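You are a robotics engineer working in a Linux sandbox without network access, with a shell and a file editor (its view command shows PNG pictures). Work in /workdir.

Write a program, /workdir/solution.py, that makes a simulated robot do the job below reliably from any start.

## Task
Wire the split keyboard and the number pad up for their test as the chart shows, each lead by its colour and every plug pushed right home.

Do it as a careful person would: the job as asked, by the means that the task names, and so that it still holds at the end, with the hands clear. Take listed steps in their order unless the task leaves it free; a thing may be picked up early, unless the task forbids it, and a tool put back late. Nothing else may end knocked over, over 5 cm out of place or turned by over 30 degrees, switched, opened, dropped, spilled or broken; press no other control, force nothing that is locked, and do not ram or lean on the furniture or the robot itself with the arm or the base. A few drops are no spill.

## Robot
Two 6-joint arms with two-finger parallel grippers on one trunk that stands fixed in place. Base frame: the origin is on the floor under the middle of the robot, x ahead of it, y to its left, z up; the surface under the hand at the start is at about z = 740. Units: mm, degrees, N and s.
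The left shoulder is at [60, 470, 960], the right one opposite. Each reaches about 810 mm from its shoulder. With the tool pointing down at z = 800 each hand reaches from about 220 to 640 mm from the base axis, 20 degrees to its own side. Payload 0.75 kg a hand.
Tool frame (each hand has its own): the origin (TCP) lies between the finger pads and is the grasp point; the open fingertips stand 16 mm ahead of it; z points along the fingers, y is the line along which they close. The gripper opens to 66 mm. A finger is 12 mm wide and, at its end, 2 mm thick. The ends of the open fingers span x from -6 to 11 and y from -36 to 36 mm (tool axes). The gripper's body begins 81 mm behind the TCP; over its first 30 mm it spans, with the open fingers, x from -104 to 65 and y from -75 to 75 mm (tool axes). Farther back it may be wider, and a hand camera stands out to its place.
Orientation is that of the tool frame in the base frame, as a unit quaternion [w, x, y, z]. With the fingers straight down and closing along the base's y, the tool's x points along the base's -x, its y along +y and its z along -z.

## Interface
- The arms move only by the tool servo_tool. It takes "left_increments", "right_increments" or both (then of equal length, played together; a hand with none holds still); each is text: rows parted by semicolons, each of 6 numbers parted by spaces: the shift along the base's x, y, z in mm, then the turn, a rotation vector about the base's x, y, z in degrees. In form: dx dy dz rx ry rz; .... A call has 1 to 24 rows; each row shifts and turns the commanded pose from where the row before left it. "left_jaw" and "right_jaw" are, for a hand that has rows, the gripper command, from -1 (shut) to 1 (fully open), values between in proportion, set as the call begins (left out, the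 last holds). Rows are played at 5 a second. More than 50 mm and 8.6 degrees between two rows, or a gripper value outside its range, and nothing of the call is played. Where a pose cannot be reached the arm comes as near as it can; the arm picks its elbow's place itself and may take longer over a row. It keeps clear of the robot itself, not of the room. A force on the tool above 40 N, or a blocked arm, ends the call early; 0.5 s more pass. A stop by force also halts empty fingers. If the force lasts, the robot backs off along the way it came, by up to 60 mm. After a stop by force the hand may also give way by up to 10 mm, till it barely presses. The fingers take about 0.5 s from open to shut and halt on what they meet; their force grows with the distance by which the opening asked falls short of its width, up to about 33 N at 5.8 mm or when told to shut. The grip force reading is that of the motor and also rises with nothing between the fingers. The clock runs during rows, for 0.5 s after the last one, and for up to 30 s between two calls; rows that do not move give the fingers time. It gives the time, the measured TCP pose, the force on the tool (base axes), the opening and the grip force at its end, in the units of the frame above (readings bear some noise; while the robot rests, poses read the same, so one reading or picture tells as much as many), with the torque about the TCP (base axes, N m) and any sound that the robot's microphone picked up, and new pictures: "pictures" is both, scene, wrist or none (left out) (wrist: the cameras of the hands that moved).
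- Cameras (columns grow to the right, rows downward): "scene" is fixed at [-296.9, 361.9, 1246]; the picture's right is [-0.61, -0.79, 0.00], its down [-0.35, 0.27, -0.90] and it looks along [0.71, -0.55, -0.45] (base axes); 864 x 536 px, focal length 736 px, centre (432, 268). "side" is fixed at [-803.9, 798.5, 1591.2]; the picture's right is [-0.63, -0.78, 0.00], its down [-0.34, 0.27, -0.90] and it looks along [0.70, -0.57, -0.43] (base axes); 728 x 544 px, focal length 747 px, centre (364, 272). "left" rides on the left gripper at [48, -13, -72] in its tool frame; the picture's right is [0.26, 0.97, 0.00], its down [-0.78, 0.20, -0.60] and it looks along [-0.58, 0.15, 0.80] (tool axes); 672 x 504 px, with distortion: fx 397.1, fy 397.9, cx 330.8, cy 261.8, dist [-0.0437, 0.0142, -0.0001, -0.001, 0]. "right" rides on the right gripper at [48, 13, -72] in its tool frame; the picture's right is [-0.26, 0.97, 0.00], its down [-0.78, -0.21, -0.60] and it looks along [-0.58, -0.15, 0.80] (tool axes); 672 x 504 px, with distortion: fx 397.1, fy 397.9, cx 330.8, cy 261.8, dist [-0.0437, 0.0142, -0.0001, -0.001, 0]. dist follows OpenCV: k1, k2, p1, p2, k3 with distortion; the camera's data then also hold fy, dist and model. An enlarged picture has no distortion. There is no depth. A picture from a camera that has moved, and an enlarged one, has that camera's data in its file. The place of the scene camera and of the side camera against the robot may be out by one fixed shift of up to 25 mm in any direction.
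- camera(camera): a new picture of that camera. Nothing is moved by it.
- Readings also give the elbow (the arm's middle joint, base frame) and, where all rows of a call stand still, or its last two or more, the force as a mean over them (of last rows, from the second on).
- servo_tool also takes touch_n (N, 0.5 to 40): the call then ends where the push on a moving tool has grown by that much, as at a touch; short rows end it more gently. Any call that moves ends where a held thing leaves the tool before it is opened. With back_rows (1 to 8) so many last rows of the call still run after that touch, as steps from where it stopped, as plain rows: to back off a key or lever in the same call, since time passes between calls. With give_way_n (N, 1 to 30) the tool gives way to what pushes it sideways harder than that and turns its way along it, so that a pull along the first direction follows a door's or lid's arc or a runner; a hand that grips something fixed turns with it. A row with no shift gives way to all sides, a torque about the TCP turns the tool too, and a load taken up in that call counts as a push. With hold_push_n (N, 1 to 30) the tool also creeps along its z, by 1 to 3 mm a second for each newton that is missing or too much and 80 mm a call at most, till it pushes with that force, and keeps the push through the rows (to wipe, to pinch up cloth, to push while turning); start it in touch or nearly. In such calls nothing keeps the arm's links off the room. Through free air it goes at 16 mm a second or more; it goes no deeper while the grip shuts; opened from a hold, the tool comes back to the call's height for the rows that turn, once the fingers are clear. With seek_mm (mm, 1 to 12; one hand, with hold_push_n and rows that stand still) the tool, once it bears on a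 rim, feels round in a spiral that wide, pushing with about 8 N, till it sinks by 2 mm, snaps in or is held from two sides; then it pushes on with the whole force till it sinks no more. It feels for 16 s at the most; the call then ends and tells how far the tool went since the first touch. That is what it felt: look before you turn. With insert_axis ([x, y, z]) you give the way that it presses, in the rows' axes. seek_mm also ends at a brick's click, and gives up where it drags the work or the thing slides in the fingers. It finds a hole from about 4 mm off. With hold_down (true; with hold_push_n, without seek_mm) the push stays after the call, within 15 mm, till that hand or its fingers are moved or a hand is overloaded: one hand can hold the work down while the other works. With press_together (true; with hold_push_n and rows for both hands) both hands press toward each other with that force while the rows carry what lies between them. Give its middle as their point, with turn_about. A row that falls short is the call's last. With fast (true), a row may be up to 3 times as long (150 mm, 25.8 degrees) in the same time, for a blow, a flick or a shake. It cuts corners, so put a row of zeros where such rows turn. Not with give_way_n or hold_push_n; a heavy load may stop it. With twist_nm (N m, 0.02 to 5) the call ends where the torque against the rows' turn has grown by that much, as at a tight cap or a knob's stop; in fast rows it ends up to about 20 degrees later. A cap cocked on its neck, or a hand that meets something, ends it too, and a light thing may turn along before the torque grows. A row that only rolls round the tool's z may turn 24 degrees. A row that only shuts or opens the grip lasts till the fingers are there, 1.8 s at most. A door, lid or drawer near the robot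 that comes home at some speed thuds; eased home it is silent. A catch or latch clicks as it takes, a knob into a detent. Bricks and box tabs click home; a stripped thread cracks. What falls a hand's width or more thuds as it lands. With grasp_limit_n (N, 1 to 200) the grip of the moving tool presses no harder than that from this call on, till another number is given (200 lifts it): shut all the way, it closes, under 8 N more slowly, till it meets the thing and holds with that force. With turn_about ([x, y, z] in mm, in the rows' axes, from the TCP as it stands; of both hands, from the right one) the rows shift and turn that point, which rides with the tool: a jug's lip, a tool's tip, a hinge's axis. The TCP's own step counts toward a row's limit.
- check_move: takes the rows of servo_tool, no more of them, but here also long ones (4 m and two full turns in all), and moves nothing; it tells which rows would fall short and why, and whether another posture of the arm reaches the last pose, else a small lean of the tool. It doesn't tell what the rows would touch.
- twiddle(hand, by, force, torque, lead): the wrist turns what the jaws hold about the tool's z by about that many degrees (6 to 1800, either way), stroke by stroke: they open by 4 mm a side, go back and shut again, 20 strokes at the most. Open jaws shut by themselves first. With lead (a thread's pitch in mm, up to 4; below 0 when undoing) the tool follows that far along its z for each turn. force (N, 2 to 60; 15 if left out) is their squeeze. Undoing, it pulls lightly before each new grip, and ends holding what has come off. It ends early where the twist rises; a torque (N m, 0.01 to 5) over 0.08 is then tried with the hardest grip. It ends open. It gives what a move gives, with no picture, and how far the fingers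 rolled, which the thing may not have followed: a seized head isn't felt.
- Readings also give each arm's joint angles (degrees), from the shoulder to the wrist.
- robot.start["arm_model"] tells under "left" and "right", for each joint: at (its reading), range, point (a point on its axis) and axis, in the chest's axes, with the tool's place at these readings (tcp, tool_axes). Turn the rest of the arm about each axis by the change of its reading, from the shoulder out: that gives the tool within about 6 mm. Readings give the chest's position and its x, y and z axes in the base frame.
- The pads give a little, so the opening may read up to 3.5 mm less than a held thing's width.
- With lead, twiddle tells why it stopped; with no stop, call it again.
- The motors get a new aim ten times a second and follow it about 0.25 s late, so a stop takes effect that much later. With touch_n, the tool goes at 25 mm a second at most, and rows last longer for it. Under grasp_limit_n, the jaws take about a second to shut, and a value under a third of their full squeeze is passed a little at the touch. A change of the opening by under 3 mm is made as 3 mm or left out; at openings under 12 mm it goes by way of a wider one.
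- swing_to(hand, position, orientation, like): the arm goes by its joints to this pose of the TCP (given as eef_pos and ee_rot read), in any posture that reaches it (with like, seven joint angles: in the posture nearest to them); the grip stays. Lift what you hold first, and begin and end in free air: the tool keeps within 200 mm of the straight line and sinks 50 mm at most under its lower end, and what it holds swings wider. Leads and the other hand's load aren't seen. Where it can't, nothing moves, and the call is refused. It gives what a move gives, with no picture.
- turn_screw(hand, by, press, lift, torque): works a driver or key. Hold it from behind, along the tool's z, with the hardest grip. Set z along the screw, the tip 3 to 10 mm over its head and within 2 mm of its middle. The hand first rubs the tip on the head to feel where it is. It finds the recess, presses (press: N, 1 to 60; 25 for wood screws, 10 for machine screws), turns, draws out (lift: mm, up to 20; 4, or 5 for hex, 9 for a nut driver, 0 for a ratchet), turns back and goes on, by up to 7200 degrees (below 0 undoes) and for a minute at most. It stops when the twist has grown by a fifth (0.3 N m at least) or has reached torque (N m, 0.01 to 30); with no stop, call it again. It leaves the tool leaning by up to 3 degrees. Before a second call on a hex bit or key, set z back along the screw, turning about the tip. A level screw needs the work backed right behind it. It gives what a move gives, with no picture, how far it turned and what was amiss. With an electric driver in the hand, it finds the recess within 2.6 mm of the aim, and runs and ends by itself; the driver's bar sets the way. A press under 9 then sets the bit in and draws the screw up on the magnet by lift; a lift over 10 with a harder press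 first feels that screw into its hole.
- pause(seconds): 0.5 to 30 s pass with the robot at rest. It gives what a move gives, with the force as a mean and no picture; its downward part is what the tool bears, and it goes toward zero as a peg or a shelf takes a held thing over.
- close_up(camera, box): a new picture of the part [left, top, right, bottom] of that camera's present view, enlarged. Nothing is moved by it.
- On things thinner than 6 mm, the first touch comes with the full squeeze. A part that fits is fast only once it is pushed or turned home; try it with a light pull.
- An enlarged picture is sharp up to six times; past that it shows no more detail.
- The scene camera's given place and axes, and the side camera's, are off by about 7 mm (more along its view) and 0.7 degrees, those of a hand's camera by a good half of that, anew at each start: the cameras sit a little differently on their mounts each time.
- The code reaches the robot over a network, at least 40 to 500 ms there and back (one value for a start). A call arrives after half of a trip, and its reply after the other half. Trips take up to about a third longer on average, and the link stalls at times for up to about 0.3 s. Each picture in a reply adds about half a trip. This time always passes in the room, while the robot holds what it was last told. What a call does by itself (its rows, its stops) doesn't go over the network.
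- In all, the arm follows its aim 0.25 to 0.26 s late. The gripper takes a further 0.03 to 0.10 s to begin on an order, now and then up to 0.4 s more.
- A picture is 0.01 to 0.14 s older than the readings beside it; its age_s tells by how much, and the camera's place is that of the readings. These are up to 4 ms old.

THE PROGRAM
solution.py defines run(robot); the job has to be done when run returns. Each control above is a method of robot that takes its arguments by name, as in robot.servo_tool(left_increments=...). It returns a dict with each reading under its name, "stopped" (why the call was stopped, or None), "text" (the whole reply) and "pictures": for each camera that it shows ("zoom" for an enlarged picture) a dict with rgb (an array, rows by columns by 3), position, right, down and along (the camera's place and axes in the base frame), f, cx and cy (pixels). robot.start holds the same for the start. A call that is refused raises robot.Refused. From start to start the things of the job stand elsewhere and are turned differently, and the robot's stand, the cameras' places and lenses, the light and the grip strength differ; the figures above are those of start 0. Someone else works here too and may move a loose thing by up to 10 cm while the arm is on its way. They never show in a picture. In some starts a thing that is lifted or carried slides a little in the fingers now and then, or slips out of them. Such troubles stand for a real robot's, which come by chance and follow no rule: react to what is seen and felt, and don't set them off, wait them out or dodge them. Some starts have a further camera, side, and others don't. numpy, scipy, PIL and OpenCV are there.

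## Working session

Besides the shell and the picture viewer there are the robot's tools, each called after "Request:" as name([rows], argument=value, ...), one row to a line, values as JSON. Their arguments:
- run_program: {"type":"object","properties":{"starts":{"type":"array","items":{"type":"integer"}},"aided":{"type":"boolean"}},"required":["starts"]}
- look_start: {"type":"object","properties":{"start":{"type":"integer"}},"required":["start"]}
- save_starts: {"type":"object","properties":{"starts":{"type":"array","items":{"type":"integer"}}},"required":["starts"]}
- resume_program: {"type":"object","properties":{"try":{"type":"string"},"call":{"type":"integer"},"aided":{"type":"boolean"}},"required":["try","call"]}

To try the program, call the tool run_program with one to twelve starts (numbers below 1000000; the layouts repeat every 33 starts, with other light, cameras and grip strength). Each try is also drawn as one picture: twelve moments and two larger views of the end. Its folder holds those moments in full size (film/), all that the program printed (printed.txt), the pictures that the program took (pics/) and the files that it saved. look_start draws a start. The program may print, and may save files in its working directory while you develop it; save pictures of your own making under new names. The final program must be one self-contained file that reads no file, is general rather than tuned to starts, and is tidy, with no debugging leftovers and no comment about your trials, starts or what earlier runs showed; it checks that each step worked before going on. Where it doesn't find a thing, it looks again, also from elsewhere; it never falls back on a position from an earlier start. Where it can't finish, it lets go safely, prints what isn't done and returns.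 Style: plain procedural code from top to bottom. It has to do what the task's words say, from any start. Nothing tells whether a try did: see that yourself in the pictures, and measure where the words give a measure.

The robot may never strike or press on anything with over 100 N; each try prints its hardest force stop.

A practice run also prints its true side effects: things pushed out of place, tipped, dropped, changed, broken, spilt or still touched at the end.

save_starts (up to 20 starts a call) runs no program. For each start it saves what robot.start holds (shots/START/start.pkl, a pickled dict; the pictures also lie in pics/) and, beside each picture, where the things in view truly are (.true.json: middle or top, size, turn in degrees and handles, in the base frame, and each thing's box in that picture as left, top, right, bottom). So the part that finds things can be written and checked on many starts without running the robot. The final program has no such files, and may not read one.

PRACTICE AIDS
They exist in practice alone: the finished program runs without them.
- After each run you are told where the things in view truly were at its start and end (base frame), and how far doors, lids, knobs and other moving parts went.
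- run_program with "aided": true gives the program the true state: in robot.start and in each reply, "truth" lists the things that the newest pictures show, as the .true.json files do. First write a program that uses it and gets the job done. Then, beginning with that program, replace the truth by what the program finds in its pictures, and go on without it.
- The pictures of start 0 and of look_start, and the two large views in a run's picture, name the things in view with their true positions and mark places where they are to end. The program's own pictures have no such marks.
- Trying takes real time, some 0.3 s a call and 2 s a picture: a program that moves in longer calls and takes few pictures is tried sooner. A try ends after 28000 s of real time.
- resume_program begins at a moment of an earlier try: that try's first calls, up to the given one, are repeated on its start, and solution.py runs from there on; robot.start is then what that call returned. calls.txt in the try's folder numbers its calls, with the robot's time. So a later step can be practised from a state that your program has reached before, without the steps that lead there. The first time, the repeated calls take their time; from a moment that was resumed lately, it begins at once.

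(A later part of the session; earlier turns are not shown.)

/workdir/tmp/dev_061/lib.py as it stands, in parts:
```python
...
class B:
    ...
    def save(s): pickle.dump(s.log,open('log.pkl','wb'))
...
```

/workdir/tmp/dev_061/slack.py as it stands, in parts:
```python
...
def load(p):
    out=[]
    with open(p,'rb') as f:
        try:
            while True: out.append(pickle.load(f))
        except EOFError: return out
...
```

```bash
cd /workdir; cat dev/motion.py; cat dev/plugs.py | sed -n 1,205p
```

```text
from fingers import *  # DEV

# ---------------------------------------------------------------- moving the arms

DOWN = np.diag([-1.0, 1.0, -1.0])
JOINTS = [0, 1, 3, 4, 5, 6]  # which of the seven angles that are read belong to joints that move
SLACK = np.radians([0.5, 1.3, 0.9, 0.45, 0.35, 0.35])  # how far a joint's aim can swing before friction lets it follow
STIFFNESS = np.array([80, 250, 225, 55, 110, 35]) * 1000.0  # N mm a radian
WEIGHT = np.array([0, 0, 8.5])  # the joints sag as under this load on the tool
MISREAD = np.radians([0.7, 0.5, 0.7, 3, 2, 3])  # how far a joint may truly stand from its reading
DRIFT = np.r_[14, 14, 24, np.radians([3.5] * 3)]  # the most by which the aim that the robot holds may differ from the one counted
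REACH = 603.0  # how far the wrist can go from the shoulder
LEANT_BACK = np.radians(-32)  # the shoulder's angle beyond which the upper arm comes too near to the stand
LEAST_BEND = np.radians(8)  # of the wrist, as it is read
OPEN = 66.0
GRIPPER = np.array(list(itertools.product((-104, 57), (-75, 75), (-81, -111))))  # the corners of its body, in the tool frame
CAMERA = np.array([(68, -30, -62), (68, 30, -62)])


def hand_pose(position, yaw=0.0, tilt=0.0, lean=0.0):
    """Fingers down, tilted forward, leant to the side and then turned about the vertical (degrees)."""
    yaw, tilt, lean = np.radians([yaw, tilt, lean])
    return frame(turn([0, 0, yaw]) @ turn([lean, 0, 0]) @ turn([0, -tilt, 0]) @ DOWN, position)


def read_pose(reply, side):
    return frame(Rotation.from_quat(np.roll(reply[side + '_ee_rot'], -1)).as_matrix(), reply[side + '_eef_pos'])


def make_arm(robot, side):
    model, chest = robot.start['arm_model'][side], np.array(robot.start['chest position'])
    axes = np.array(model['axis'])[JOINTS]
    pose = read_pose(robot.start, side)
    mount = inverse(pose) @ make_view(robot.start['pictures'][side])['pose']
    arm = {'robot': robot, 'side': side, 'axes': axes / norm(axes, axis=1)[:, None],
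           'pivots': np.array(model['point'])[JOINTS] + chest, 'rest': np.radians(model['at'])[JOINTS],
           'limits': np.radians(model['range'])[JOINTS].T,
           'tool': frame(Rotation.from_matrix(np.array(model['tool_axes']).T).as_matrix(), model['tcp'] + chest),
           'aim': pose, 'drift': np.zeros(6), 'slack': SLACK, 'offsets': np.zeros(6), 'edges': [], 'least bend': LEAST_BEND, 'wall': -np.inf,
           'snapped': False, 'popped': False, 'stated mount': mount, 'mount': mount, 'view': make_view(robot.start['pictures'][side])}
    note(arm, robot.start)
    return arm


def note(arm, reply):
    """Takes over the readings of a reply. 'read' and 'aim' are poses as the robot counts them; 'pose' and 'joints' are corrected."""
    side = arm['side']
    arm['read'], arm['width'], arm['force'] = read_pose(reply, side), reply[side + '_width'], np.array(reply[side + '_force'])
    arm['joints'] = joints_for(arm, arm['read'], np.radians(reply[side + '_joint angles'])[JOINTS])[0] + arm['offsets']
    arm['pose'] = pose_for(arm, arm['joints'])[0]


def pose_for(arm, joints):
    """The tool's pose at these joint angles, and how it moves with each of them."""
    pose, axes, pivots = np.eye(4), [], []
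    for axis, pivot, swing in zip(arm['axes'], arm['pivots'], turn(arm['axes'] * (joints - arm['rest'])[:, None])):
        axes.append(pose[:3, :3] @ axis)
        pivots.append(place(pose, pivot))
        pose = pose @ frame(swing, pivot - swing @ pivot)
    pose = pose @ arm['tool']
    return pose, np.vstack([np.cross(axes, pose[:3, 3] - pivots).T, np.transpose(axes)])


def difference(start, end):
    """The shift and the turn from one pose to another, in the base's axes."""
    return np.r_[end[:3, 3] - start[:3, 3], turn_vector(end[:3, :3] @ start[:3, :3].T)]


def joints_for(arm, pose, joints):
    """The joint angles for a pose that lie nearest to the given ones, and whether they reach it."""
    scale = np.array([1, 1, 1, 200, 200, 200.0])
    for _ in range(50):
        now, slope = pose_for(arm, joints)
        miss, slope = difference(now, pose) * scale, slope * scale[:, None]
        if norm(miss) < 0.002:
            break
        damping = np.eye(6) * (1 + 10 * norm(miss))
        joints = np.clip(joints + np.linalg.solve(slope.T @ slope + damping, slope.T @ miss), *arm['limits'])
    return joints, norm(miss) < 0.1


def wrist_room(joints, least):
    """The angle by which the wrist could bend back before it has this least bend; near straight, it would spin round."""
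    return joints[4] * np.cos(joints[3]) + 9 * (joints[4] * np.sin(joints[3])) ** 2 - least


def bent(arm, pose, joints, least):
    """The pose, drawn in as far as the elbow needs and tilted back as far as the wrist needs, and its joint angles nearest to these."""
    out = place(pose @ inverse(arm['tool']), arm['pivots'][4]) - arm['pivots'][1]
    pose = moved(pose, min(0, np.sqrt(REACH ** 2 - out[2] ** 2) / norm(out[:2]) - 1) * out * (1, 1, 0))
    for _ in range(5):
        found = joints_for(arm, pose, joints)[0]
        if wrist_room(found, least) > -0.01:
            break
        pose = frame(turn(-0.7 * wrist_room(found, least) * pose_for(arm, found)[1][3:, 2]) @ pose[:3, :3], pose[:3, 3])
    return pose, found


def posture(arm, pose):
    """The joint angles for a pose, or None if a joint has no room there or the gripper would meet the stand or the wall."""
    x, y, _ = place(pose, GRIPPER).min(0)
    if x < (180 if pose[2, 3] < 800 else 150) or y < arm['wall'] + 5 or abs(heading(pose)) > 160:
        return None
    out, sense = pose[:3, 3] - arm['pivots'][0], arm['axes'][0, 2]
    swing = np.degrees(np.arctan2(out[1], out[0])) * sense
    joints, reached = joints_for(arm, pose, np.radians([swing, 30, 90, 0, 55, swing - sense * heading(pose)]))
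    room = np.minimum(joints - arm['limits'][0], arm['limits'][1] - joints).min()
    return joints if reached and room > np.radians(4) and joints[4] > 0 and joints[1] > LEANT_BACK else None


def can_reach(arm, pose):
    joints = posture(arm, pose)
    return joints is not None and wrist_room(joints, arm['least bend']) > np.radians(2)


def route(start, end, stride):
    """Evenly spaced poses up to end; the hand turns about the vertical by way of straight ahead."""
    yaws = np.radians([heading(start), heading(end)])
    first, last = (turn([0, 0, -yaw]) @ pose[:3, :3] for yaw, pose in zip(yaws, (start, end)))
    rest, shift = turn_vector(last @ first.T), end[:3, 3] - start[:3, 3]
    count = int(max(norm(shift) / stride, np.degrees(abs(yaws[1] - yaws[0]) + norm(rest)) / 8)) + 1
    return [frame(turn([0, 0, np.interp(share, (0, 1), yaws)]) @ turn(share * rest) @ first, start[:3, 3] + share * shift)
            for share in np.arange(1, count + 1) / count]


def play(arm, poses, opening=None, **options):
    """Plays the poses as rows. Gives the reply of the last call."""
    side = arm['side']
    if opening is not None:
        options[side + '_jaw'] = float(np.clip(2 * opening / OPEN - 1, -1, 1))
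    for first in range(0, len(poses), 24):
        part = [arm['aim']] + poses[first:first + 24]
        rows = [difference(a, b) * [1, 1, 1, *np.degrees([1, 1, 1])] for a, b in zip(part, part[1:])]
        options[side + '_increments'] = '; '.join(' '.join('%.4f' % value for value in row) for row in rows)
        reply = arm['robot'].servo_tool(**options)
        note(arm, reply)
        halted = reply['stopped'] or 'out of reach' in reply['text']
        arm['aim'] = arm['read'] if halted else part[-1]
        arm['snapped'] |= 'snap' in reply['text']
        arm['popped'] |= 'pop' in reply['text']
        trace_move(arm, reply, options, len(rows))  # DEV
        if halted:
            reply['stopped'] = halted
            break
    return reply


def drifted(pose, drift):
    """A pose shifted along the base's axes and turned about its own."""
    return frame(pose[:3, :3] @ turn(drift[3:]), pose[:3, 3] + drift[:3])


def aim_for(arm, joints, change, push=(0, 0, 0)):
    """What to command so that the soft joints, coming by this change, rest at these angles and give this push."""
    sag = (WEIGHT + push) @ pose_for(arm, joints)[1][:3] / STIFFNESS
    way = np.clip(change / np.radians(0.08), -1, 1)
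    return drifted(pose_for(arm, joints - arm['offsets'] + sag + way * arm['slack'] / 2)[0], arm['drift'])


def learn_lag(arm, travel, change):
    """Learns from where the joints have come to rest, after this travel with this last change, how they lag behind their aim."""
    slope = pose_for(arm, arm['joints'])[1]
    aim = joints_for(arm, drifted(arm['aim'], -arm['drift']), arm['joints'])[0] + arm['offsets']
    lag = aim - arm['joints'] - WEIGHT @ slope[:3] / STIFFNESS
    way = np.where(abs(change) > np.radians(0.3), change, travel)
    followed = np.minimum(abs(travel), abs(way)) > np.radians(0.12)
    way = np.sign(np.where(followed, way, lag))
    error = (lag - way * arm['slack'] / 2) * (followed | (abs(lag) > arm['slack'] / 2))
    far = np.interp(np.degrees(abs(travel).max()), (3, 20), (0, 1))
    drift = arm['drift'] + np.r_[slope[:3] @ error, slope[3:] @ error @ arm['pose'][:3, :3]] * (0.4 + 0.6 * far)
    arm['drift'] = np.clip(drift, -DRIFT, DRIFT)
    arm['slack'] = np.clip(arm['slack'] + error * way * 0.5 * (1 - far), 0.6 * SLACK, 2.5 * SLACK)


def go(arm, *targets, opening=None, stride=45, push=(0, 0, 0), free=True):
    """Moves through the targets; in free air it learns from how the joints lag. Gives the reply."""
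    poses, before, joints, start = [arm['aim']], arm['joints'], arm['joints'], arm['pose']
    for target in targets:
        path = joints
        for pose in route(start, target, 100):
            coming, joints = joints, bent(arm, pose, joints, arm['least bend'])[1]
        change, start = joints - coming, target
        for pose in route(poses[-1], aim_for(arm, joints, change, push), stride):
            pose, path = bent(arm, pose, path, 0.7 * LEAST_BEND)
            poses += route(poses[-1], pose, 49)
    reply = play(arm, poses[1:] + poses[-1:], opening)
    if free and not reply['stopped']:
        learn_lag(arm, arm['joints'] - before, change)
    trace_go(arm, before, joints, change, push, free, reply)  # DEV
    return reply


def settle(arm, target, within, tries=3, point=(0, 0, 0), **options):
    """Goes to the target and corrects till a point of the tool lies within so much along each axis. Tells whether the way was free."""
    for _ in range(tries):
        if go(arm, target, **options)['stopped']:
            return False
        miss = place(arm['pose'], point) - place(target, point)
        if (abs(miss) < within).all():
            break
    return norm(miss) < 9


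def look(arm, point=None, zoom=1.0):
    """A picture of the hand's camera; with a point, enlarged around that."""
    side = arm['side']
    if point is None:
        view = make_view(arm['robot'].camera(camera=side)['pictures'][side])
    else:
        size = np.array(arm['view']['grey'].shape[::-1])
        spot = pixels({**arm['view'], 'pose': arm['pose'] @ arm['mount']}, point)
        corner = np.clip(spot - size / zoom / 2, 0, size - size / zoom)
        box = [int(value) for value in np.r_[corner, corner + size / zoom]]
        view = make_view(arm['robot'].close_up(camera=side, box=box)['pictures']['zoom'])
    view['hand'] = view['pose'] @ inverse(arm['read'] @ arm['stated mount']) @ arm['pose']
    view['pose'] = view['hand'] @ arm['mount']
    view = past_fingers(view, view['hand'], arm['width'])
    trace_view(arm, view)  # DEV
    return view


def fit_offsets(arm):
    """How far the joints stand from their readings, by the edges seen so far: most run along the base's axes."""
    offsets = np.zeros(6)
    for width in np.radians([5, 3, 2, 1.2, 0.8, 0.5, 0.5, 0.4]):
        rows = [np.c_[np.eye(6), offsets] / MISREAD[:, None]]
        for joints, normals, lengths in arm['edges']:
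            pose, slope = pose_for(arm, joints + offsets)
            normals = normals @ pose[:3, :3].T
            axes = np.eye(3)[abs(normals).argmin(1)]
            misses = (normals * axes).sum(1)
            weights = np.sqrt(lengths / 100) / np.radians(1) / (1 + (misses / width) ** 2)
            rows.append(np.c_[np.cross(normals, axes) @ slope[3:], misses] * weights[:, None])
        rows = np.vstack(rows)
        offsets = offsets - np.linalg.lstsq(rows[:, :6], rows[:, 6], rcond=None)[0]
    return offsets


def look_square(arm, far):
    """A picture of the hand's camera, whose straight edges up to x = far are first used to correct the joints' readings."""
    view, joints = look(arm), arm['joints'] - arm['offsets']
    normals, lengths = straight_edges(view, far)
    arm['edges'].append((joints, normals @ view['hand'][:3, :3], lengths))
    arm['offsets'] = fit_offsets(arm)
    arm['joints'], arm['least bend'] = joints + arm['offsets'], LEAST_BEND + max(0, arm['offsets'][4])
    arm['pose'] = pose_for(arm, arm['joints'])[0]
    view.update(hand=arm['pose'], pose=arm['pose'] @ arm['mount'])
    say('offsets', arm['side'], np.degrees(arm['offsets']))  # DEV
    trace_view(arm, view)  # DEV
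    return view
from faces import *  # DEV

# ---------------------------------------------------------------- the plugs
# A plug's frame: origin in its shoulder, where the pin leaves the body; x toward the tip, z up.

TABLE = 740.0
BODY, BOOT = 28.0, 10.0  # the lengths of a plug's body and of the boot behind it
MIDDLE = np.array([-BODY / 2, 0, 0])
CORD = 4.5  # the thickness of a lead
ON_EDGE = ' on edge'  # a flat plug that stands on its narrow side counts as a kind of its own
BODIES = {'small jack': (10.87, 10.87), 'large jack': (14.83, 14.83), 'power': (11.86, 11.86),  # width, height
          'narrow usb': (15, 8.9), 'narrow usb on edge': (8.9, 15), 'wide usb': (16, 9.9), 'wide usb on edge': (9.9, 16)}
PINS = {'small jack': (14, 3.4, 3.4), 'large jack': (30, 6.25, 6.25), 'power': (9.5, 5.5, 5.5),  # length, width, height
        'narrow usb': (6.5, 8.3, 2.6), 'narrow usb on edge': (6.5, 2.6, 8.3), 'wide usb': (9, 12, 4.6), 'wide usb on edge': (9, 4.6, 12)}
LEADS = {'black': 353, 'white': 334, 'yellow': 332, 'blue': 481, 'red': 308}  # how far apart the middles of a lead's plugs can lie
TINTS = {'red': (1, -1, 0), 'yellow': (0, 1, -1), 'blue': (-1, 0, 1),
         'white': (1 / 3, 1 / 3, 1 / 3), 'black': (-1 / 3, -1 / 3, -1 / 3)}  # mixes of red, green and blue that grow with each colour


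def plug_parts(kind):
    """The corner points of the convex parts of a plug: body, boot and pin."""
    (width, height), (length, broad, thick) = BODIES[kind], PINS[kind]
    angles = np.radians(np.arange(0, 360, 15) + 7.5)
    circle = np.stack([np.cos(angles), np.sin(angles)], 1)

    def ring(x, width, height, radius):
        return np.c_[np.full(len(angles), x), np.sign(circle) * [width / 2 - radius, height / 2 - radius] + radius * circle]

    flat = 'usb' in kind
    bevel = 1.4 if flat else 1.1
    body = [ring(x, width - 2 * less, height - 2 * less, (bevel if flat else width / 2) - less)
            for depth, less in ((0, bevel), (0.3 * bevel, 0.3 * bevel), (bevel, 0)) for x in (-depth, depth - BODY)]
    boot = [ring(x, 2 * radius, 2 * radius, radius) for x, radius in ((-BODY, 3.8), (-BODY - BOOT, 2.8))]
    pin = [ring(x, broad - 2 * less, thick - 2 * less, 0.1 if flat else broad / 2 - less)
           for x, less in ((0, 0), (length - 2, 0), (length, 0.7 if flat else 0.25 * broad))]
    return [np.vstack(part) for part in (body, boot, pin)]


def outline(view, pose, parts, spacing):
    """Points on the visible outline of a plug, their outward directions in the picture, and which lie on the pin."""
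    shown = [pixels(view, place(pose, part)).astype(np.float32) for part in parts]
    hulls = [cv2.convexHull(spots, returnPoints=False)[:, 0] for spots in shown]
    rims = [spots[hull] for spots, hull in zip(shown, hulls)]
    from_ahead = place(inverse(pose), view['pose'][:3, 3])[0] > 0
    rows = []
    for index, (part, hull, rim) in enumerate(zip(parts, hulls, rims)):
        covers = rims[:1] if index else rims[1:2 + from_ahead]
        ring = np.vstack([rim, rim[:1]])
        run = np.r_[0, np.cumsum(norm(np.diff(ring, axis=0), axis=1))]
        for at in np.arange(spacing / 2, run[-1], spacing):
            k = np.searchsorted(run, at) - 1
            share = (at - run[k]) / (run[k + 1] - run[k])
            out = (ring[k + 1] - ring[k])[::-1] * [1, -1] / (run[k + 1] - run[k])
            probe = tuple(map(float, ring[k] + share * (ring[k + 1] - ring[k]) + 2 * out))
            point = part[hull[k]] * (1 - share) + part[hull[(k + 1) % len(hull)]] * share
            if point[0] > 0.5 - BODY - BOOT and all(cv2.pointPolygonTest(cover, probe, False) < 0 for cover in covers):
                rows.append(np.r_[point, out, index])
    rows = np.reshape(rows, (-1, 6))
    return rows[:, :3], rows[:, 3:5], rows[:, 5] == 2


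def find_edges(view, colour, spots, outs, on_pin, reach):
    """For each point of an outline: where the nearest sharp edge lies, how sharp it is (0 to 1), and whether it is in view."""
    steps = np.arange(-int(reach) - 2, int(reach) + 3)
    sides = np.stack([-outs[:, 1], outs[:, 0]], 1)
    grid = spots[:, None] + steps[None, :, None] * outs[:, None]
    rgb = np.mean([cv2.remap(view['soft'], (grid + k * sides[:, None]).astype(np.float32), None, cv2.INTER_LINEAR,
                             borderMode=cv2.BORDER_REPLICATE) for k in (-3, -1.5, 0, 1.5, 3)], 0)
    level, own = rgb.mean(2), rgb @ TINTS[colour]
    fall = np.where(on_pin[:, None], abs(level[:, :-2] - level[:, 2:]), own[:, :-2] - own[:, 2:]) / (level.mean(1, keepdims=True) + 15)
    crests = np.clip(fall[:, 1:-1], 0, None) * (fall[:, 1:-1] >= fall[:, :-2]) * (fall[:, 1:-1] > fall[:, 2:])
    best = np.argmax(np.sqrt(crests) * np.exp(-0.5 * (steps[2:-2] / reach) ** 2), 1)
    rows = np.arange(len(spots))
    before, at, after = (fall[rows, best + k] for k in range(3))
    offset = steps[2:-2][best] + np.clip(0.5 * (before - after) / (before - 2 * at + after - 1e-9), -1, 1)
    shown = sample(view['clear'], spots[:, None] + np.array([-3, 3])[:, None] * outs[:, None]).min(1) > 0.99
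    return spots + outs * offset[:, None], shown * crests[rows, best] ** 2 / (crests[rows, best] ** 2 + 0.06 ** 2), shown


def fit_plug(view, kind, colour, guess, doubt):
    """The pose of a plug from its outline, and the share of that outline that the picture bears out."""
    parts, middle, step = plug_parts(kind), frame(origin=MIDDLE), np.zeros(6)

    def posed(step):
        return guess @ middle @ nudge(step) @ inverse(middle)

    def offsets(step):
        return ((pixels(view, place(posed(step), points)) - edges) * outs).sum(1) / scale

    for reach in (3, 2, 1.5, 1, 0.6, 0.4):
        scale = view['focal'][0] / norm(posed(step)[:3, 3] - view['pose'][:3, 3])
        points, outs, on_pin = outline(view, posed(step), parts, 1.2 * scale)
        if len(points) < 8:
            return guess, 0.0
        edges, sharp, shown = find_edges(view, colour, pixels(view, place(posed(step), points)), outs, on_pin, max(2, reach * scale))
        weight = sharp * np.where(on_pin, 0.6 if 'usb' in kind else 0.3, 1) / (reach / 4)
        step = solve(lambda step: (offsets(step) * weight)[:, None], step, doubt, 2)
    return posed(step), (sharp * np.exp(-0.5 * (offsets(step) / max(0.25, 0.9 / scale)) ** 2)).sum() / max(shown.sum(), 0.3 * len(shown))


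def table_map(view, plane, low, high, density=1):
    """The view as it falls on a part of a frame's x-y plane (rows along x), and where it is clear."""
    x, y = np.meshgrid(*[np.arange(start, end, 1 / density) for start, end in zip(low, high)], indexing='ij')
    spots = pixels(view, place(plane, np.stack([x, y, 0 * x], -1)))
    return sample(view['rgb'], spots), cv2.erode(np.float32(sample(view['clear'], spots) > 0.99), np.ones((3, 3)))


def colour_share(rgb, clear, colour):
    """From 0 to 1: whether a pixel of a map of the table may have a lead's colour."""
    light = rgb.mean(2)
    if colour not in ('white', 'black'):
        return clear * np.clip((rgb @ TINTS[colour] / (light + 8) - (0.5 if colour == 'red' else 0.3)) / 0.2, 0, 1)
    plain = clear * np.clip((0.45 - np.ptp(rgb, axis=2) / (light + 15)) / 0.1, 0, 1)
    sign = 1 if colour == 'white' else -1
    even = cv2.morphologyEx(clear * sign * np.log((cv2.blur(light, (3, 3)) + 8) / (np.median(light) + 8)), cv2.MORPH_CLOSE, np.ones((7, 7)))
    return plain * np.clip((cv2.morphologyEx(even, cv2.MORPH_TOPHAT, np.ones((35, 35))) - 0.08) / 0.15, 0, 1)


def spot_plugs(view, kind, colour, low, high):
    """Where plugs of a colour seem to lie in a part of the table: (score, pose), the best first."""
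    width, height = BODIES[kind]
    level, eye = TABLE + height / 2, view['pose'][:3, 3]
    rgb, clear = table_map(view, frame(origin=(0, 0, level)), low, high)
    own = np.float32(colour_share(rgb, clear, colour))
    seeds = 2 * np.argwhere(cv2.blur(own, (5, 5))[::2, ::2] > 0.6)
    if not len(seeds):
        return []
    rgb = cv2.GaussianBlur(rgb, (0, 0), 0.7)
    light = rgb.mean(2)
    rise = np.stack(np.gradient(rgb @ TINTS[colour]), -1) * (clear / (light + 10))[..., None]
    rise -= cv2.GaussianBlur(np.clip(rise, -0.05, 0.05), (0, 0), 3)  # shadows have soft edges
    rise = cv2.GaussianBlur(np.float32(rise / np.hypot(norm(rise, axis=2, keepdims=True), 0.05)), (0, 0), 0.8)
    layers, nearby = np.dstack([rise, own, 1 - clear]), cv2.dilate(cv2.blur(own, (3, 3)), np.ones((15, 15)))
    # Edges of the plug seen from above: place along it, half-width there, half-height there; ends have a half-width of zero.
    end = BODY / 2
    edges = [(x, width / 2, height / 2) for x in np.linspace(3 - end, end - 3, 5)]
    edges += [(-end - x, radius, radius) for x, radius in ((6, 3.2), (14, CORD / 2), (20, CORD / 2))]
    slopes, yaws = (seeds + low - eye[:2]) / (eye[2] - level), np.radians(np.arange(0, 360, 6))
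    scores = np.zeros((len(seeds), len(yaws)))
    for k, yaw in enumerate(yaws):
        along, across = turn([0, 0, yaw])[:2, :2].T

        def at(points, image=layers):
            return sample(image, (seeds[:, None] + points)[..., ::-1])

        def falling(points, out):
            seen = at(points)
            return np.clip(-seen[..., :2] @ out, 0, 1) + 0.25 * seen[..., 3]

        x, side, top = np.transpose(edges)
        slant = abs(slopes @ across)[:, None]
        reach = np.where((side != top) & ('usb' in kind), side + 0.8 * top * slant, np.hypot(side, top * slant))
        flanks = [falling(x[:, None] * along + sign * reach[..., None] * across, sign * across) for sign in (-1, 1)]
        reach = end + 0.3 * height * abs(slopes @ along)[:, None, None]
        corners = np.outer((-1, 1), across) * (width / 2 - 2)
        ends = [falling(sign * reach * along + corners, sign * along).mean(1) for sign in (-1, 1)]
        filled = at(np.outer((-9, -3, 3, 9), along))[..., 2:].sum(2).mean(1)
        cord = at(np.outer((-1, 1), along) * (end + 42), nearby) @ (1, -1)
        parts = [flank[:, :5].mean(1) for flank in flanks] + [np.mean(flanks, (0, 2), where=np.arange(8) > 4), np.mean(ends, 0)]
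        scores[:, k] = np.prod(parts, 0) ** 0.25 * filled * (1 + 0.1 * cord)
        if colour == 'black':  # only its bright pin tells it from a shadow or a gap
            lights = at(np.outer((end + 4, end + 4, end + 4, -6, 0, 6), along) + np.outer((0, -6, 6, 0, 0, 0), across), light) + 10
            scores[:, k] *= np.interp(lights[:, 0] / lights[:, 3:].mean(1), (1.1, 1.7), (0.6, 1))
            scores[:, k] *= np.interp(lights[:, 0] / lights[:, 1:3].max(1), (0.9, 1.2), (1, 1.2))
    best, found = scores.max(1), []
    for index in np.argsort(-best)[:np.sum(best > 0.3)]:
        if all(norm(seeds[index] - seeds[other]) > 16 for other in found):
            found.append(index)
    return [(best[k], frame(turn([0, 0, yaws[scores[k].argmax()]]), np.r_[seeds[k] + low, level]) @ frame(origin=-MIDDLE))
            for k in found]


def level_frame(pose):
    return frame(turn([0, 0, np.radians(heading(pose))]), pose[:3, 3])


def roll_of(pose):
    """The turn of a plug about its own axis, in degrees."""
    return np.degrees(np.arctan2(pose[2, 1], pose[2, 2]))


def clutter_around(plug, views):
    """The points, in a plug's level frame, where other things have sharp edges; the first view that shows a place counts."""
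    parts = [place(plug['pose'], part) for part in plug_parts(plug['kind'])]
    sharp, known = False, False
    for view in views:
        rgb, clear = table_map(hiding(view, parts, 0.4), level_frame(plug['pose']), (-160, -120), (60, 120), 2)
        steep = 2 * np.hypot(*np.gradient(np.log(cv2.GaussianBlur(rgb, (0, 0), 0.7) + 12), axis=(0, 1))).max(2)
        clear = cv2.erode(clear, np.ones((2, 2))) > 0
        sharp, known = np.where(known, sharp, clear & (steep > 0.2)), known | clear
    return np.argwhere(sharp) / 2 + (-160, -120)


def cover_on(view, kind, pose):
    """For each small spot of a plug's back that shows another colour, how far it lies behind the shoulder."""
    width, height = BODIES[kind]
    rgb, clear = table_map(view, pose @ frame(origin=(0, 0, 0.4 * height)), (2 - BODY, -0.35 * width), (-1.5, 0.35 * width), 2)
    shade = np.log(rgb + 25)
    shade -= np.median(shade[clear == clear.max()], 0)
    return BODY - 2 - np.nonzero(clear * ((np.ptp(shade, axis=2) > 0.52) | (abs(shade.mean(2)) > 0.75)))[0] / 2


def is_covered(cover, behind=0):
    """Whether another lead lies on a plug; with a grip this far behind its shoulder, so that the fingers would catch it."""
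    return np.sum(cover > behind - 8) > 60
```

```bash
cd /workdir; sed -n 1,286p dev/faces.py | grep -n "^def \|^[A-Z_]* = " ; grep -n "def make_view" -A16 dev/faces.py; grep -n "def seek_face" -A22 dev/faces.py; grep -n "def fit_face" -A40 dev/faces.py; grep -n "def face_patches" -A26 dev/faces.py; cat dev/hooks.py; cat tmp/solution_dev.py
```

```text
17:def turn(vector):
21:def turn_vector(matrix):
25:def frame(axes=np.eye(3), origin=(0, 0, 0)):
31:def nudge(step):
36:def gap(start, end):
42:def place(pose, points):
46:def moved(pose, shift):
50:def heading(pose):
55:def solve(misses, step, doubt, rounds=4):
69:def make_view(picture):
81:def pixels(view, points):
93:def sample(image, spots):
97:def hiding(view, solids, margin):
106:def straight_edges(view, far):
123:MOUTHS = {'small jack': (4.7, 4.7), 'large jack': (7.6, 7.6), 'power': (6.7, 6.7),
125:FACES = {
142:FINE = 6.0  # pixels a millimetre, in pictures of a face
145:def on_face(across, down, depth=0.0):
149:def face_marks(device):
188:def flatten(view, layer, face, centre, half_size, density=FINE):
194:def half_size_of(mark):
198:def view_of(views, face, mark):
204:def likeness(view, face, mark, reach, density=FINE):
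213:def peak(score):
224:def vote(view, face, marks, reach, density=1.5):
233:def fit_face(views, face, marks, reaches, least, doubt, prior=None):
258:def seek_face(view, marks, guess, spread):
271:def face_patches(views, face, marks):
69:def make_view(picture):
70-    """A picture with its camera's data; 'clear' is 1 where nothing on the hand hides the view."""
71-    rgb = picture['rgb'].astype(np.float32)
72-    axes = np.array([picture['right'], picture['down'], picture['along']]).T
73-    return {'rgb': rgb, 'soft': cv2.GaussianBlur(rgb, (0, 0), 1.0), 'grey': rgb.mean(axis=2),
74-            'clear': np.ones(rgb.shape[:2], np.float32),
75-            'pose': frame(Rotation.from_matrix(axes).as_matrix(), picture['position']),
76-            'focal': np.array([picture['f'], picture.get('fy', picture['f'])]),
77-            'centre': np.array([picture['cx'], picture['cy']]),
78-            'dist': np.array(picture.get('dist', np.zeros(5)), float)}
79-
80-
81-def pixels(view, points):
82-    local = place(inverse(view['pose']), points)
83-    flat = np.clip(local[..., :2] / np.maximum(local[..., 2:], 1.0), -2, 2)
84-    x, y = flat[..., 0], flat[..., 1]
85-    k1, k2, p1, p2, k3 = view['dist']
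258:def seek_face(view, marks, guess, spread):
259-    """Searches for a face within a spread (depth, across, down) of a guess. Gives its pose and a quality from 0 to 1."""
260-    ray = guess[:3, 3] - view['pose'][:3, 3]
261-    steps = int(np.ceil(spread[0] / ray[0] / 0.07))
262-    tried = [vote(view, moved(guess, ray * (np.exp(0.07 * step) - 1)) @ frame(turn([roll, 0, 0])), marks, spread[1:])
263-             for step in range(-steps, steps + 1) for roll in np.radians([-6, -3, 0, 3, 6])]
264-    fits = []
265-    for face, _ in sorted(tried, key=lambda trial: -trial[1])[:4]:
266-        face, found, shown = fit_face([view], face, marks, (3, 2, 5, 1), 0.55, np.r_[20, 20, 20, np.radians([1, 1, 4])], frame(origin=face[:3, 3]))
267-        fits.append((face, sum(score for _, score in found) / max(shown, 3.5, 0.5 * len(marks))))
268-    return max(fits, key=lambda fit: fit[1])
269-
270-
271-def face_patches(views, face, marks):
272-    """The marks as small pieces of the picture of a face, to know it again by when the fingers hide most of it."""
273-    patches = []
274-    for mark in marks:
275-        wide = half_size_of(mark)[0] - int(1.2 * FINE) * (mark['name'] == 'mouth')
276-        pieces = max(1, round(wide / (3.5 * FINE))) if mark['name'] == 'word' else 1
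277-        for piece in range(pieces):
278-            patch = {**mark, 'centre': mark['centre'] + on_face((2 * piece + 1 - pieces) * wide / pieces / FINE, 0),
279-                     'look': mark['look'][:, :2 * (wide // pieces) + 1]}
280-            view = view_of(views, face, patch)
233:def fit_face(views, face, marks, reaches, least, doubt, prior=None):
234-    """The face's pose from its marks, in views from one place; also the marks that agree, with their scores, and how many are in view."""
235-    prior = face if prior is None else prior
236-    eye = views[0]['pose'][:3, 3]
237-    for reach in reaches:
238-        shown = [(mark, view) for mark in marks if (view := view_of(views, face, mark))]
239-        found = [(mark, *peak(likeness(view, face, mark, (reach, reach)))) for mark, view in shown]
240-        found = [(mark, shift / FINE, score) for mark, shift, score in found if score > least]
241-        if not found:
242-            return face, [], len(shown)
243-        centres = np.array([mark['centre'] for mark, _, _ in found])
244-        errors = np.array([[mark['error'] * max(1, reach)] for mark, _, _ in found])
245-        seen = place(face, [mark['centre'] + on_face(*shift) for mark, shift, _ in found])
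246-
247-        def misses(step):
248-            back = inverse(prior @ nudge(step))
249-            start, rays = place(back, eye), (seen - eye) @ back[:3, :3].T
250-            return (centres - start - rays * (centres[:, :1] - start[0]) / rays[:, :1])[:, 1:]
251-
252-        step = solve(lambda step: misses(step) / errors, gap(prior, face), doubt)
253-        face = prior @ nudge(step)
254-    D['misses'] = [(m['name'], m['centre'], miss, s) for (m, _, s), miss in zip(found, misses(step))]  # DEV
255-    return face, [(mark, score) for (mark, _, score), miss in zip(found, misses(step)) if norm(miss) < 0.7], len(shown)
256-
257-
258-def seek_face(view, marks, guess, spread):
259-    """Searches for a face within a spread (depth, across, down) of a guess. Gives its pose and a quality from 0 to 1."""
260-    ray = guess[:3, 3] - view['pose'][:3, 3]
261-    steps = int(np.ceil(spread[0] / ray[0] / 0.07))
262-    tried = [vote(view, moved(guess, ray * (np.exp(0.07 * step) - 1)) @ frame(turn([roll, 0, 0])), marks, spread[1:])
263-             for step in range(-steps, steps + 1) for roll in np.radians([-6, -3, 0, 3, 6])]
264-    fits = []
265-    for face, _ in sorted(tried, key=lambda trial: -trial[1])[:4]:
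266-        face, found, shown = fit_face([view], face, marks, (3, 2, 5, 1), 0.55, np.r_[20, 20, 20, np.radians([1, 1, 4])], frame(origin=face[:3, 3]))
267-        fits.append((face, sum(score for _, score in found) / max(shown, 3.5, 0.5 * len(marks))))
268-    return max(fits, key=lambda fit: fit[1])
269-
270-
271-def face_patches(views, face, marks):
272-    """The marks as small pieces of the picture of a face, to know it again by when the fingers hide most of it."""
273-    patches = []
271:def face_patches(views, face, marks):
272-    """The marks as small pieces of the picture of a face, to know it again by when the fingers hide most of it."""
273-    patches = []
274-    for mark in marks:
275-        wide = half_size_of(mark)[0] - int(1.2 * FINE) * (mark['name'] == 'mouth')
276-        pieces = max(1, round(wide / (3.5 * FINE))) if mark['name'] == 'word' else 1
277-        for piece in range(pieces):
278-            patch = {**mark, 'centre': mark['centre'] + on_face((2 * piece + 1 - pieces) * wide / pieces / FINE, 0),
279-                     'look': mark['look'][:, :2 * (wide // pieces) + 1]}
280-            view = view_of(views, face, patch)
281-            seen = flatten(view, 'grey', face, patch['centre'], half_size_of(patch)) if view else np.zeros(1)
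282-            if seen.std() > 2 and seen.min() > 0:
283-                patches.append({**patch, 'look': seen, 'error': min(mark['error'], 0.1)})
284-            elif pieces == 1:
285-                patches.append({**mark, 'error': 0.2})
286-    return patches
"""Development hooks: logging, picture keeping, checkpoints."""
import sys, os, time, pickle, cv2, numpy as np
np.set_printoptions(precision=2, suppress=True, linewidth=200)
D = {'calls': 0, 'views': 0, 'out': None, 't0': time.time(), 'truth': {}, 'moves': []}
def say(*a):
    if D['out'] is None: D['out'] = open('out.txt', 'w', buffering=1)
    print(*[('%.2f' % x if isinstance(x, (float, np.floating)) else x) for x in a], file=D['out'])
def six(T, ref=None):
    from scipy.spatial.transform import Rotation
    if ref is not None: T = np.linalg.inv(ref) @ T
    return np.r_[T[:3, 3], np.degrees(Rotation.from_matrix(T[:3, :3]).as_rotvec())]
def trace_move(arm, reply, options, rows):
    extra = [l for l in reply['text'].split('\n') if not l.startswith(('time', 'left_', 'right_', 'chest', 'left joints', 'right joints'))]
    extra = [l[:330] for l in extra if not l.startswith('stops so far')]; opt = {k: v for k, v in options.items() if 'increments' not in k and 'jaw' not in k}
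    say('    #%d %s' % (D['calls'], arm['side'][0]), rows, 'at', arm['pose'][:3, 3], 'aim', arm['aim'][:3, 3] - arm['pose'][:3, 3], 'F', np.round(arm['force']), 'w', arm['width'], opt or '', *extra, 't%.0f/%.0f' % (reply['time'], time.time() - D['t0']))
    D['moves'].append((D['calls'], arm['side'], arm['pose'], arm['aim'], arm['joints'], arm['force']))
def trace_view(arm, view):
    os.makedirs('v', exist_ok=True)
    n = view['n'] = D['calls']
    cv2.imwrite('v/%04d.png' % n, view['rgb'][:, :, ::-1].astype(np.uint8), [cv2.IMWRITE_PNG_COMPRESSION, 1])
    meta = {k: v for k, v in view.items() if k not in ('rgb', 'soft', 'grey', 'clear')}
    meta.update(side=arm['side'], width=arm['width'], joints=arm['joints'], truth=D.get('last truth'))
    pickle.dump(meta, open('v/%04d.pkl' % n, 'wb'))
def jot(view, tag, **data):
    with open('marks.pkl', 'ab') as f: pickle.dump((view.get('n'), tag, data), f)
class Spy:
    def __init__(s, robot): s.robot = robot; s.start = robot.start; s.Refused = robot.Refused
    def __getattr__(s, name):
        if name.startswith('__'): raise AttributeError(name)
        f = getattr(s.robot, name)
        def call(**k):
            D['calls'] += 1
            r = f(**k)
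            if r.get('truth'): D['last truth'] = r['truth']
            return r
        return call
    def __reduce__(s): return (int, (0,))
def checkpoint(name, state):
    pickle.dump((state, D['calls']), open('cp_%04d_%s.pkl' % (D['calls'], name.replace(' ', '_')), 'wb'))
    say('CHECKPOINT', D['calls'], name)
def restore(robot):
    """If this is a resumed try, the checkpoint whose readings match."""
    import glob
    if robot.start['time'] < 1: return None
    want = open('/workdir/tmp/resume.txt').read().split()
    start = os.getcwd().split('_start')[-1]
    path = [p for p in want if '_start%s/' % start in p][0]
    state, D['calls'] = pickle.load(open(path, 'rb'))
    for arm in state['arms'].values(): arm['robot'] = robot
    for arm in state['arms'].values(): arm.setdefault('popped', False); arm.setdefault('least bend', np.radians(8) + max(0, arm['offsets'][4]))
    say('RESUMED', path)
    return state
def true(name):
    t = [x for x in (D.get('last truth') or []) if all(w in x['name'] for w in name.split())]
    return 'T' + ' '.join('%s/%s/%s' % (np.round(x.get('centre', x.get('top')), 1).tolist(), x.get('yaw'), x.get('tilt', '')) for x in t[:2]) if t else ''
def forced_roll(socket):
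    path = '/workdir/tmp/roll%s.txt' % os.getcwd().split('_start')[-1]
    if not os.path.exists(path) or socket['kind'] != 'wide usb': return False
    D['rolls'] = D.get('rolls', 0) + 1
    return D['rolls'] <= int(open(path).read() or 0)
def wanted(order):
    only = open('/workdir/tmp/only.txt').read().split()
    return [s for s in order if not only or any(w in s['device'] or w == s['colour'] for w in only)]

def trace_go(arm, before, joints, change, push, free, reply):
    import motion
    aim = motion.joints_for(arm, arm['aim'], arm['joints'])[0]
    with open('moves.pkl', 'ab') as f:
        pickle.dump(dict(n=D['calls'], side=arm['side'], before=before, want=joints, change=change, got=arm['joints'], aim=aim, push=push, free=free,
                         stopped=reply['stopped'], sag=arm['drift'], offsets=arm['offsets'], slack=arm['slack'], pose=arm['pose'], force=arm['force'], width=arm['width'],
                         torque=reply[arm['side'] + '_ft_torque']), f)
import sys; sys.path.insert(0,'/workdir/dev'); from job import *
```

```bash
cd /workdir; python - <<'E'
import glob,os,json
import numpy as np
for run in ('061_start499','061_start501'):
    fs=sorted(glob.glob('runs/%s/pics/*_zoom.json'%run),key=lambda f:int(os.path.basename(f).split('_')[0]))
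    out=[]
    for f in fs:
        j=json.load(open(f)); p=j['position']
        out.append('%s:%d,%d,%d'%(os.path.basename(f).split('_')[0],*p))
    print(run,len(fs)); print(' '.join(out))
E
```

```text
061_start499 259
033:395,106,924 047:391,37,910 052:379,-3,896 066:401,-101,924 070:400,-193,922 074:399,-241,923 078:399,-288,921 082:400,-340,922 086:396,-434,923 089:404,-533,921 107:279,198,967 111:438,176,964 118:398,-80,957 122:328,74,961 127:350,-96,960 130:445,-117,970 134:441,-234,962 137:419,-352,970 140:442,-463,967 144:430,-549,968 146:403,-532,925 150:441,-464,967 153:413,-501,875 170:441,-467,962 172:467,-389,848 192:351,-525,967 195:382,-445,843 202:387,-462,877 206:406,-529,845 211:409,-527,845 229:401,-533,919 233:399,-337,922 239:433,-230,970 241:425,-318,841 249:429,-303,876 252:410,-328,844 257:413,-329,843 275:401,-338,920 278:399,-289,921 282:442,-236,965 284:423,-337,858 304:336,-226,966 306:360,-327,843 314:361,-211,876 318:384,-279,842 323:385,-279,842 343:399,-290,923 346:397,-432,921 350:434,-450,966 352:363,-378,840 359:372,-390,879 362:383,-417,842 367:384,-417,842 387:402,-434,920 390:397,-193,921 394:347,-94,963 397:378,-17,840 404:377,-25,880 407:403,-186,846 412:407,-185,849 429:402,-193,920 432:400,-101,922 443:317,61,961 446:352,-42,843 453:341,-30,876 457:410,-94,848 462:412,-93,849 488:401,-99,921 491:400,-244,921 496:320,85,962 498:388,6,841 520:331,-229,975 522:383,-153,834 530:382,-166,878 533:407,-236,845 538:411,-237,848 572:401,-241,922 575:383,-2,899 582:323,140,968 585:375,67,838 603:401,32,975 605:310,-24,813 613:329,-13,864 616:400,-2,835 621:394,-2,835 654:396,-3,839 659:395,-2,838 709:395,-2,838 714:395,-1,834 764:395,0,835 787:387,-3,897 791:369,-27,967 794:299,-46,816 801:316,-39,864 804:402,-1,832 810:399,0,840 813:396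,2,835 836:398,-2,835 841:397,0,835 890:396,-3,836 895:398,0,835 943:396,-1,835 966:385,-1,895 970:389,31,958 973:325,-71,833 980:341,-54,866 983:411,-6,833 988:403,-1,835 1038:401,-2,834 1043:403,-5,839 1092:403,-3,836 1097:402,-3,834 1143:401,-1,836 1166:387,-3,897 1171:365,24,959 1174:322,-26,826 1181:330,-15,859 1184:403,-1,830 1189:399,1,838 1238:400,0,836 1243:397,0,834 1288:397,0,834 1293:395,2,831 1343:397,0,833 1366:391,0,898 1370:399,111,918 1374:443,188,966 1377:469,106,825 1396:396,158,967 1398:454,92,836 1405:447,288,882 1408:396,102,844 1413:395,104,842 1428:397,113,923 1431:384,35,913 1435:399,48,967 1437:432,155,841 1455:392,44,966 1458:370,120,847 1465:380,112,873 1468:392,43,843 1474:394,43,843 1488:388,40,909 1492:401,-534,916 1495:399,-337,924 1498:400,-290,921 1501:399,-433,918 1504:401,-190,923 1507:400,-102,920 1510:400,-245,920 1513:383,3,897 1517:389,12,964 1519:311,-65,831 1526:327,-54,863 1529:403,8,837 1535:402,8,838 1577:402,9,839 1582:400,7,836 1631:401,7,836 1636:400,7,836 1667:381,3,903 1674:419,1,829 1687:383,1,906 1694:418,4,834 1708:378,3,902 1715:417,1,830 1728:383,1,901 1732:399,116,917 1735:388,40,910 1739:402,-532,918 1742:399,-339,918 1745:398,-292,920 1748:400,-431,922 1751:398,-193,923 1754:400,-102,919 1757:401,-239,921 1760:381,1,901 1767:419,2,831 1781:383,2,902 1788:416,2,830 1801:383,2,903 1807:420,2,835 1820:382,2,901 1827:419,2,832 1840:382,3,902 1844:398,115,916 1847:387,39,911 1851:402,-533,917 1854:399,-340,921 1857:401,-290,922 1860:397,-432,922 1864:401,-194,922 1867:401,-100,920 1870:399,-240,922 1873:382,2,900 1880:418,1,828 1893:384,2,902 1900:418,2,834 1913:382,1,900 1920:418,1,830 1933:382,3,902 1940:422,3,837 1954:382,3,901 1958:399,115,915 1961:389,36,912 1965:404,-529,918 1968:399,-342,920 1971:399,-290,920 1974:401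,-431,923 1977:401,-193,918 1980:398,-101,921 1983:398,-239,921 1986:387,0,901 1992:420,0,832 2005:381,3,902 2012:420,2,834 2025:382,1,900 2032:419,0,831 2046:383,2,902 2052:418,0,830 2065:383,2,902 2069:397,114,914 2072:385,38,911 2076:401,-536,919 2079:400,-337,918 2082:402,-290,923 2085:400,-431,921 2088:398,-195,921 2091:400,-100,920 2094:401,-242,923 2097:381,3,898 2104:418,-1,832 2117:380,1,900 2122:419,-2,830 2135:382,-2,901 2142:419,0,831 2156:384,0,903 2162:420,0,830 2175:382,1,902 2179:399,114,916 2182:386,41,912 2186:402,-532,918 2189:397,-341,919 2192:401,-290,922 2195:398,-429,922 2198:403,-194,919 2201:400,-102,922 2204:397,-241,921 2207:384,0,901 2214:419,-2,831 2227:381,0,903 2234:419,0,828 2247:384,0,902 2255:418,0,830 2268:382,0,901 2275:420,0,833 2288:383,0,901 2292:402,114,917 2295:382,36,910
061_start501 344
037:381,172,920 054:401,93,920 058:378,23,901 074:389,-57,913 078:395,-143,922 082:398,-189,923 086:397,-238,925 090:399,-287,923 094:398,-386,922 097:400,-484,920 115:375,258,963 118:427,202,965 121:271,166,968 126:381,-42,971 129:464,-47,964 133:393,-142,968 136:442,-193,971 139:307,-284,967 143:437,-451,967 146:341,-531,968 148:402,-484,920 152:337,-535,968 155:401,-453,845 162:402,-470,870 166:399,-487,840 171:402,-485,839 191:398,-485,922 194:398,-286,922 198:439,-195,966 201:419,-296,843 220:367,-256,963 223:339,-293,861 242:399,-255,965 245:346,-301,841 252:359,-293,881 255:404,-283,848 261:405,-281,851 280:399,-287,922 283:396,-240,922 287:391,-141,966 289:367,-248,843 297:365,-160,874 300:378,-224,839 305:382,-230,841 323:377,-228,921 335:374,-228,915 338:369,-475,915 341:369,-281,923 345:373,-225,928 351:413,-225,960 353:350,-196,835 358:418,-221,968 360:346,-190,840 366:417,-221,969 368:344,-192,818 373:418,-219,967 375:357,-194,852 380:419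,-222,969 383:321,-220,849 398:398,-223,962 400:349,-194,829 406:418,-222,963 408:359,-194,851 413:420,-223,969 415:364,-198,841 420:419,-222,963 423:337,-194,822 428:418,-224,966 430:323,-223,849 446:406,-224,950 448:347,-197,832 453:418,-223,967 455:359,-195,852 460:416,-221,968 462:344,-192,820 467:418,-221,967 470:357,-194,852 474:371,-378,919 480:352,-376,975 482:336,-320,839 487:351,-378,960 489:324,-311,844 495:353,-379,963 497:321,-314,844 502:352,-379,963 504:327,-316,831 509:352,-379,962 511:272,-377,859 527:348,-380,953 529:332,-320,837 534:353,-378,962 536:326,-314,847 542:354,-380,962 544:325,-315,845 549:352,-382,961 551:335,-311,830 556:355,-382,963 558:340,-386,891 573:374,-386,961 575:335,-321,834 580:354,-380,963 582:319,-307,830 588:354,-382,963 590:318,-308,830 595:354,-381,962 597:330,-318,829 601:374,-140,919 605:360,-29,972 607:401,26,850 613:364,-37,967 615:401,32,829 620:365,-32,982 623:393,36,834 642:329,-72,948 644:299,-12,842 649:325,-72,964 651:285,0,828 656:325,-74,960 658:300,-12,839 664:325,-73,962 666:307,-17,856 671:326,-72,964 673:322,-77,887 687:355,-72,964 689:302,-13,829 694:327,-73,966 697:287,0,826 702:326,-74,964 704:304,-17,840 709:326,-74,961 711:285,1,827 716:326,-73,962 718:323,-78,886 733:350,-74,958 735:308,-6,832 739:370,-55,911 747:362,195,967 749:378,130,839 765:366,54,966 768:298,31,824 774:360,60,957 777:297,30,821 783:361,61,959 786:295,29,834 793:361,60,956 796:308,41,831 802:359,58,958 805:286,56,830 820:345,55,967 824:297,36,827 830:361,56,962 833:293,36,830 839:363,59,958 842:300,40,835 848:362,55,961 851:295,36,829 858:365,58,959 860:287,52,832 874:354,56,964 877:273,54,818 883:333,71,956 886:272,52,822 892:336,71,956 896:271,52,827 900:376,-188,919 905:267,165,961 908:324,90,839 926:288,-142,954 928:330,-97,838 934:297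,-167,969 936:326,-86,835 941:295,-171,964 943:329,-88,825 948:297,-163,968 950:325,-84,835 955:313,-167,966 957:311,-171,887 971:345,-166,954 973:336,-87,834 979:315,-165,971 981:334,-81,837 986:313,-167,961 988:337,-105,856 993:316,-166,965 995:331,-83,840 1000:315,-167,965 1002:310,-173,885 1016:341,-166,970 1018:340,-84,839 1024:318,-163,965 1026:339,-79,839 1031:316,-165,960 1033:338,-88,840 1038:319,-162,966 1040:339,-98,852 1045:385,27,898 1049:274,276,968 1051:330,188,823 1058:325,205,859 1061:402,25,830 1067:403,22,835 1083:383,25,899 1086:383,174,918 1090:425,204,963 1092:367,210,833 1108:396,209,967 1110:465,140,837 1118:454,354,878 1121:383,168,842 1127:384,167,845 1143:385,175,920 1146:396,93,922 1150:438,111,964 1152:446,199,855 1169:392,115,967 1171:348,176,842 1178:358,165,873 1181:402,87,846 1186:405,86,848 1203:404,97,923 1207:378,-474,903 1210:375,-278,921 1213:381,-227,928 1217:423,-219,967 1219:366,-179,839 1224:422,-202,968 1226:358,-173,840 1231:423,-203,968 1233:365,-176,838 1238:422,-203,969 1240:346,-171,826 1245:423,-203,969 1247:321,-203,833 1262:398,-204,962 1264:346,-186,839 1269:405,-194,966 1272:334,-187,836 1277:405,-195,967 1279:331,-187,825 1284:405,-194,966 1286:323,-187,828 1291:405,-195,967 1293:303,-198,834 1308:386,-195,963 1310:342,-186,840 1315:405,-194,965 1317:332,-191,834 1322:407,-195,966 1324:328,-191,829 1329:405,-193,968 1331:333,-190,835 1335:377,-376,919 1339:363,-379,972 1341:348,-311,839 1346:357,-374,960 1349:344,-300,841 1354:357,-374,963 1356:337,-301,839 1361:358,-375,964 1363:348,-314,838 1368:357,-371,963 1370:278,-371,857 1385:350,-376,952 1387:346,-305,839 1392:357,-372,962 1394:339,-301,841 1399:357,-375,961 1401:343,-304,826 1406:358,-374,961 1408:342,-298,838 1414:357,-373,961 1416:342,-380,886 1430:390,-384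,963 1432:363,-323,840 1439:379,-333,880 1442:386,-366,842 1447:386,-368,843 1467:398,-383,922 1470:396,-140,925 1474:347,-77,963 1476:303,-54,843 1483:315,-61,873 1486:401,-140,846 1491:404,-138,845 1506:397,-142,922 1509:386,-53,912 1514:339,71,958 1517:321,10,838 1524:319,25,867 1527:400,-49,842 1532:400,-47,843 1550:387,-54,912 1553:396,-190,922 1557:334,-169,964 1559:363,-107,855 1576:339,-197,963 1579:295,-186,860 1596:371,-174,968 1598:353,-94,834 1616:325,-214,963 1618:266,-257,848 1635:339,-194,970 1637:309,-160,850 1654:366,-177,961 1657:328,-229,851 1674:371,-216,970 1676:324,-219,855 1695:352,-176,963 1697:297,-154,842 1704:310,-159,877 1707:404,-185,848 1712:406,-184,849 1730:399,-190,923 1734:384,28,894 1737:389,176,920 1740:398,94,922 1744:400,-486,919 1747:395,-284,920 1750:398,-241,924 1754:420,-203,964 1757:376,-261,841 1776:312,-235,966 1778:255,-245,843 1785:270,-243,880 1788:377,-229,840 1794:376,-230,841 1813:396,-239,922 1816:397,-385,922 1819:395,-140,924 1822:388,-57,913 1825:401,-192,921 1829:388,30,895 1832:384,174,919 1835:398,96,924 1839:398,-486,921 1842:395,-286,922 1845:399,-238,920 1848:400,-384,923 1851:394,-138,922 1854:388,-57,911 1857:402,-192,920 1861:388,27,895 1864:385,177,921 1867:399,95,921
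```

```bash
cd /workdir; cat > tmp/mont.py <<'E'
import sys,glob,os
from PIL import Image, ImageDraw
run=sys.argv[1]; names=[int(x) for x in sys.argv[2:]]
fs={int(os.path.basename(f).split('_')[0]):f for f in glob.glob('/workdir/runs/%s/pics/*.png'%run)}
W,H=448,336
n=len(names); im=Image.new('RGB',(W*4,H*((n+3)//4)))
for i,k in enumerate(names):
    k=min(fs,key=lambda x:abs(x-k))
    a=Image.open(fs[k]).convert('RGB').resize((W,H))
    ImageDraw.Draw(a).text((4,4),os.path.basename(fs[k]),fill=(255,255,0))
    im.paste(a,((i%4)*W,(i//4)*H))
im.save('/workdir/tmp/m.png')
E
python tmp/mont.py 061_start499 52 575 616 621 654 709 764 787 1529 1631 1636 1667; cp tmp/m.png tmp/m1.png; python tmp/mont.py 061_start501 305 323 335 351 353 358 360 368 375 383 480 482; cp tmp/m.png tmp/m2.png
```

```text
(no output)
```

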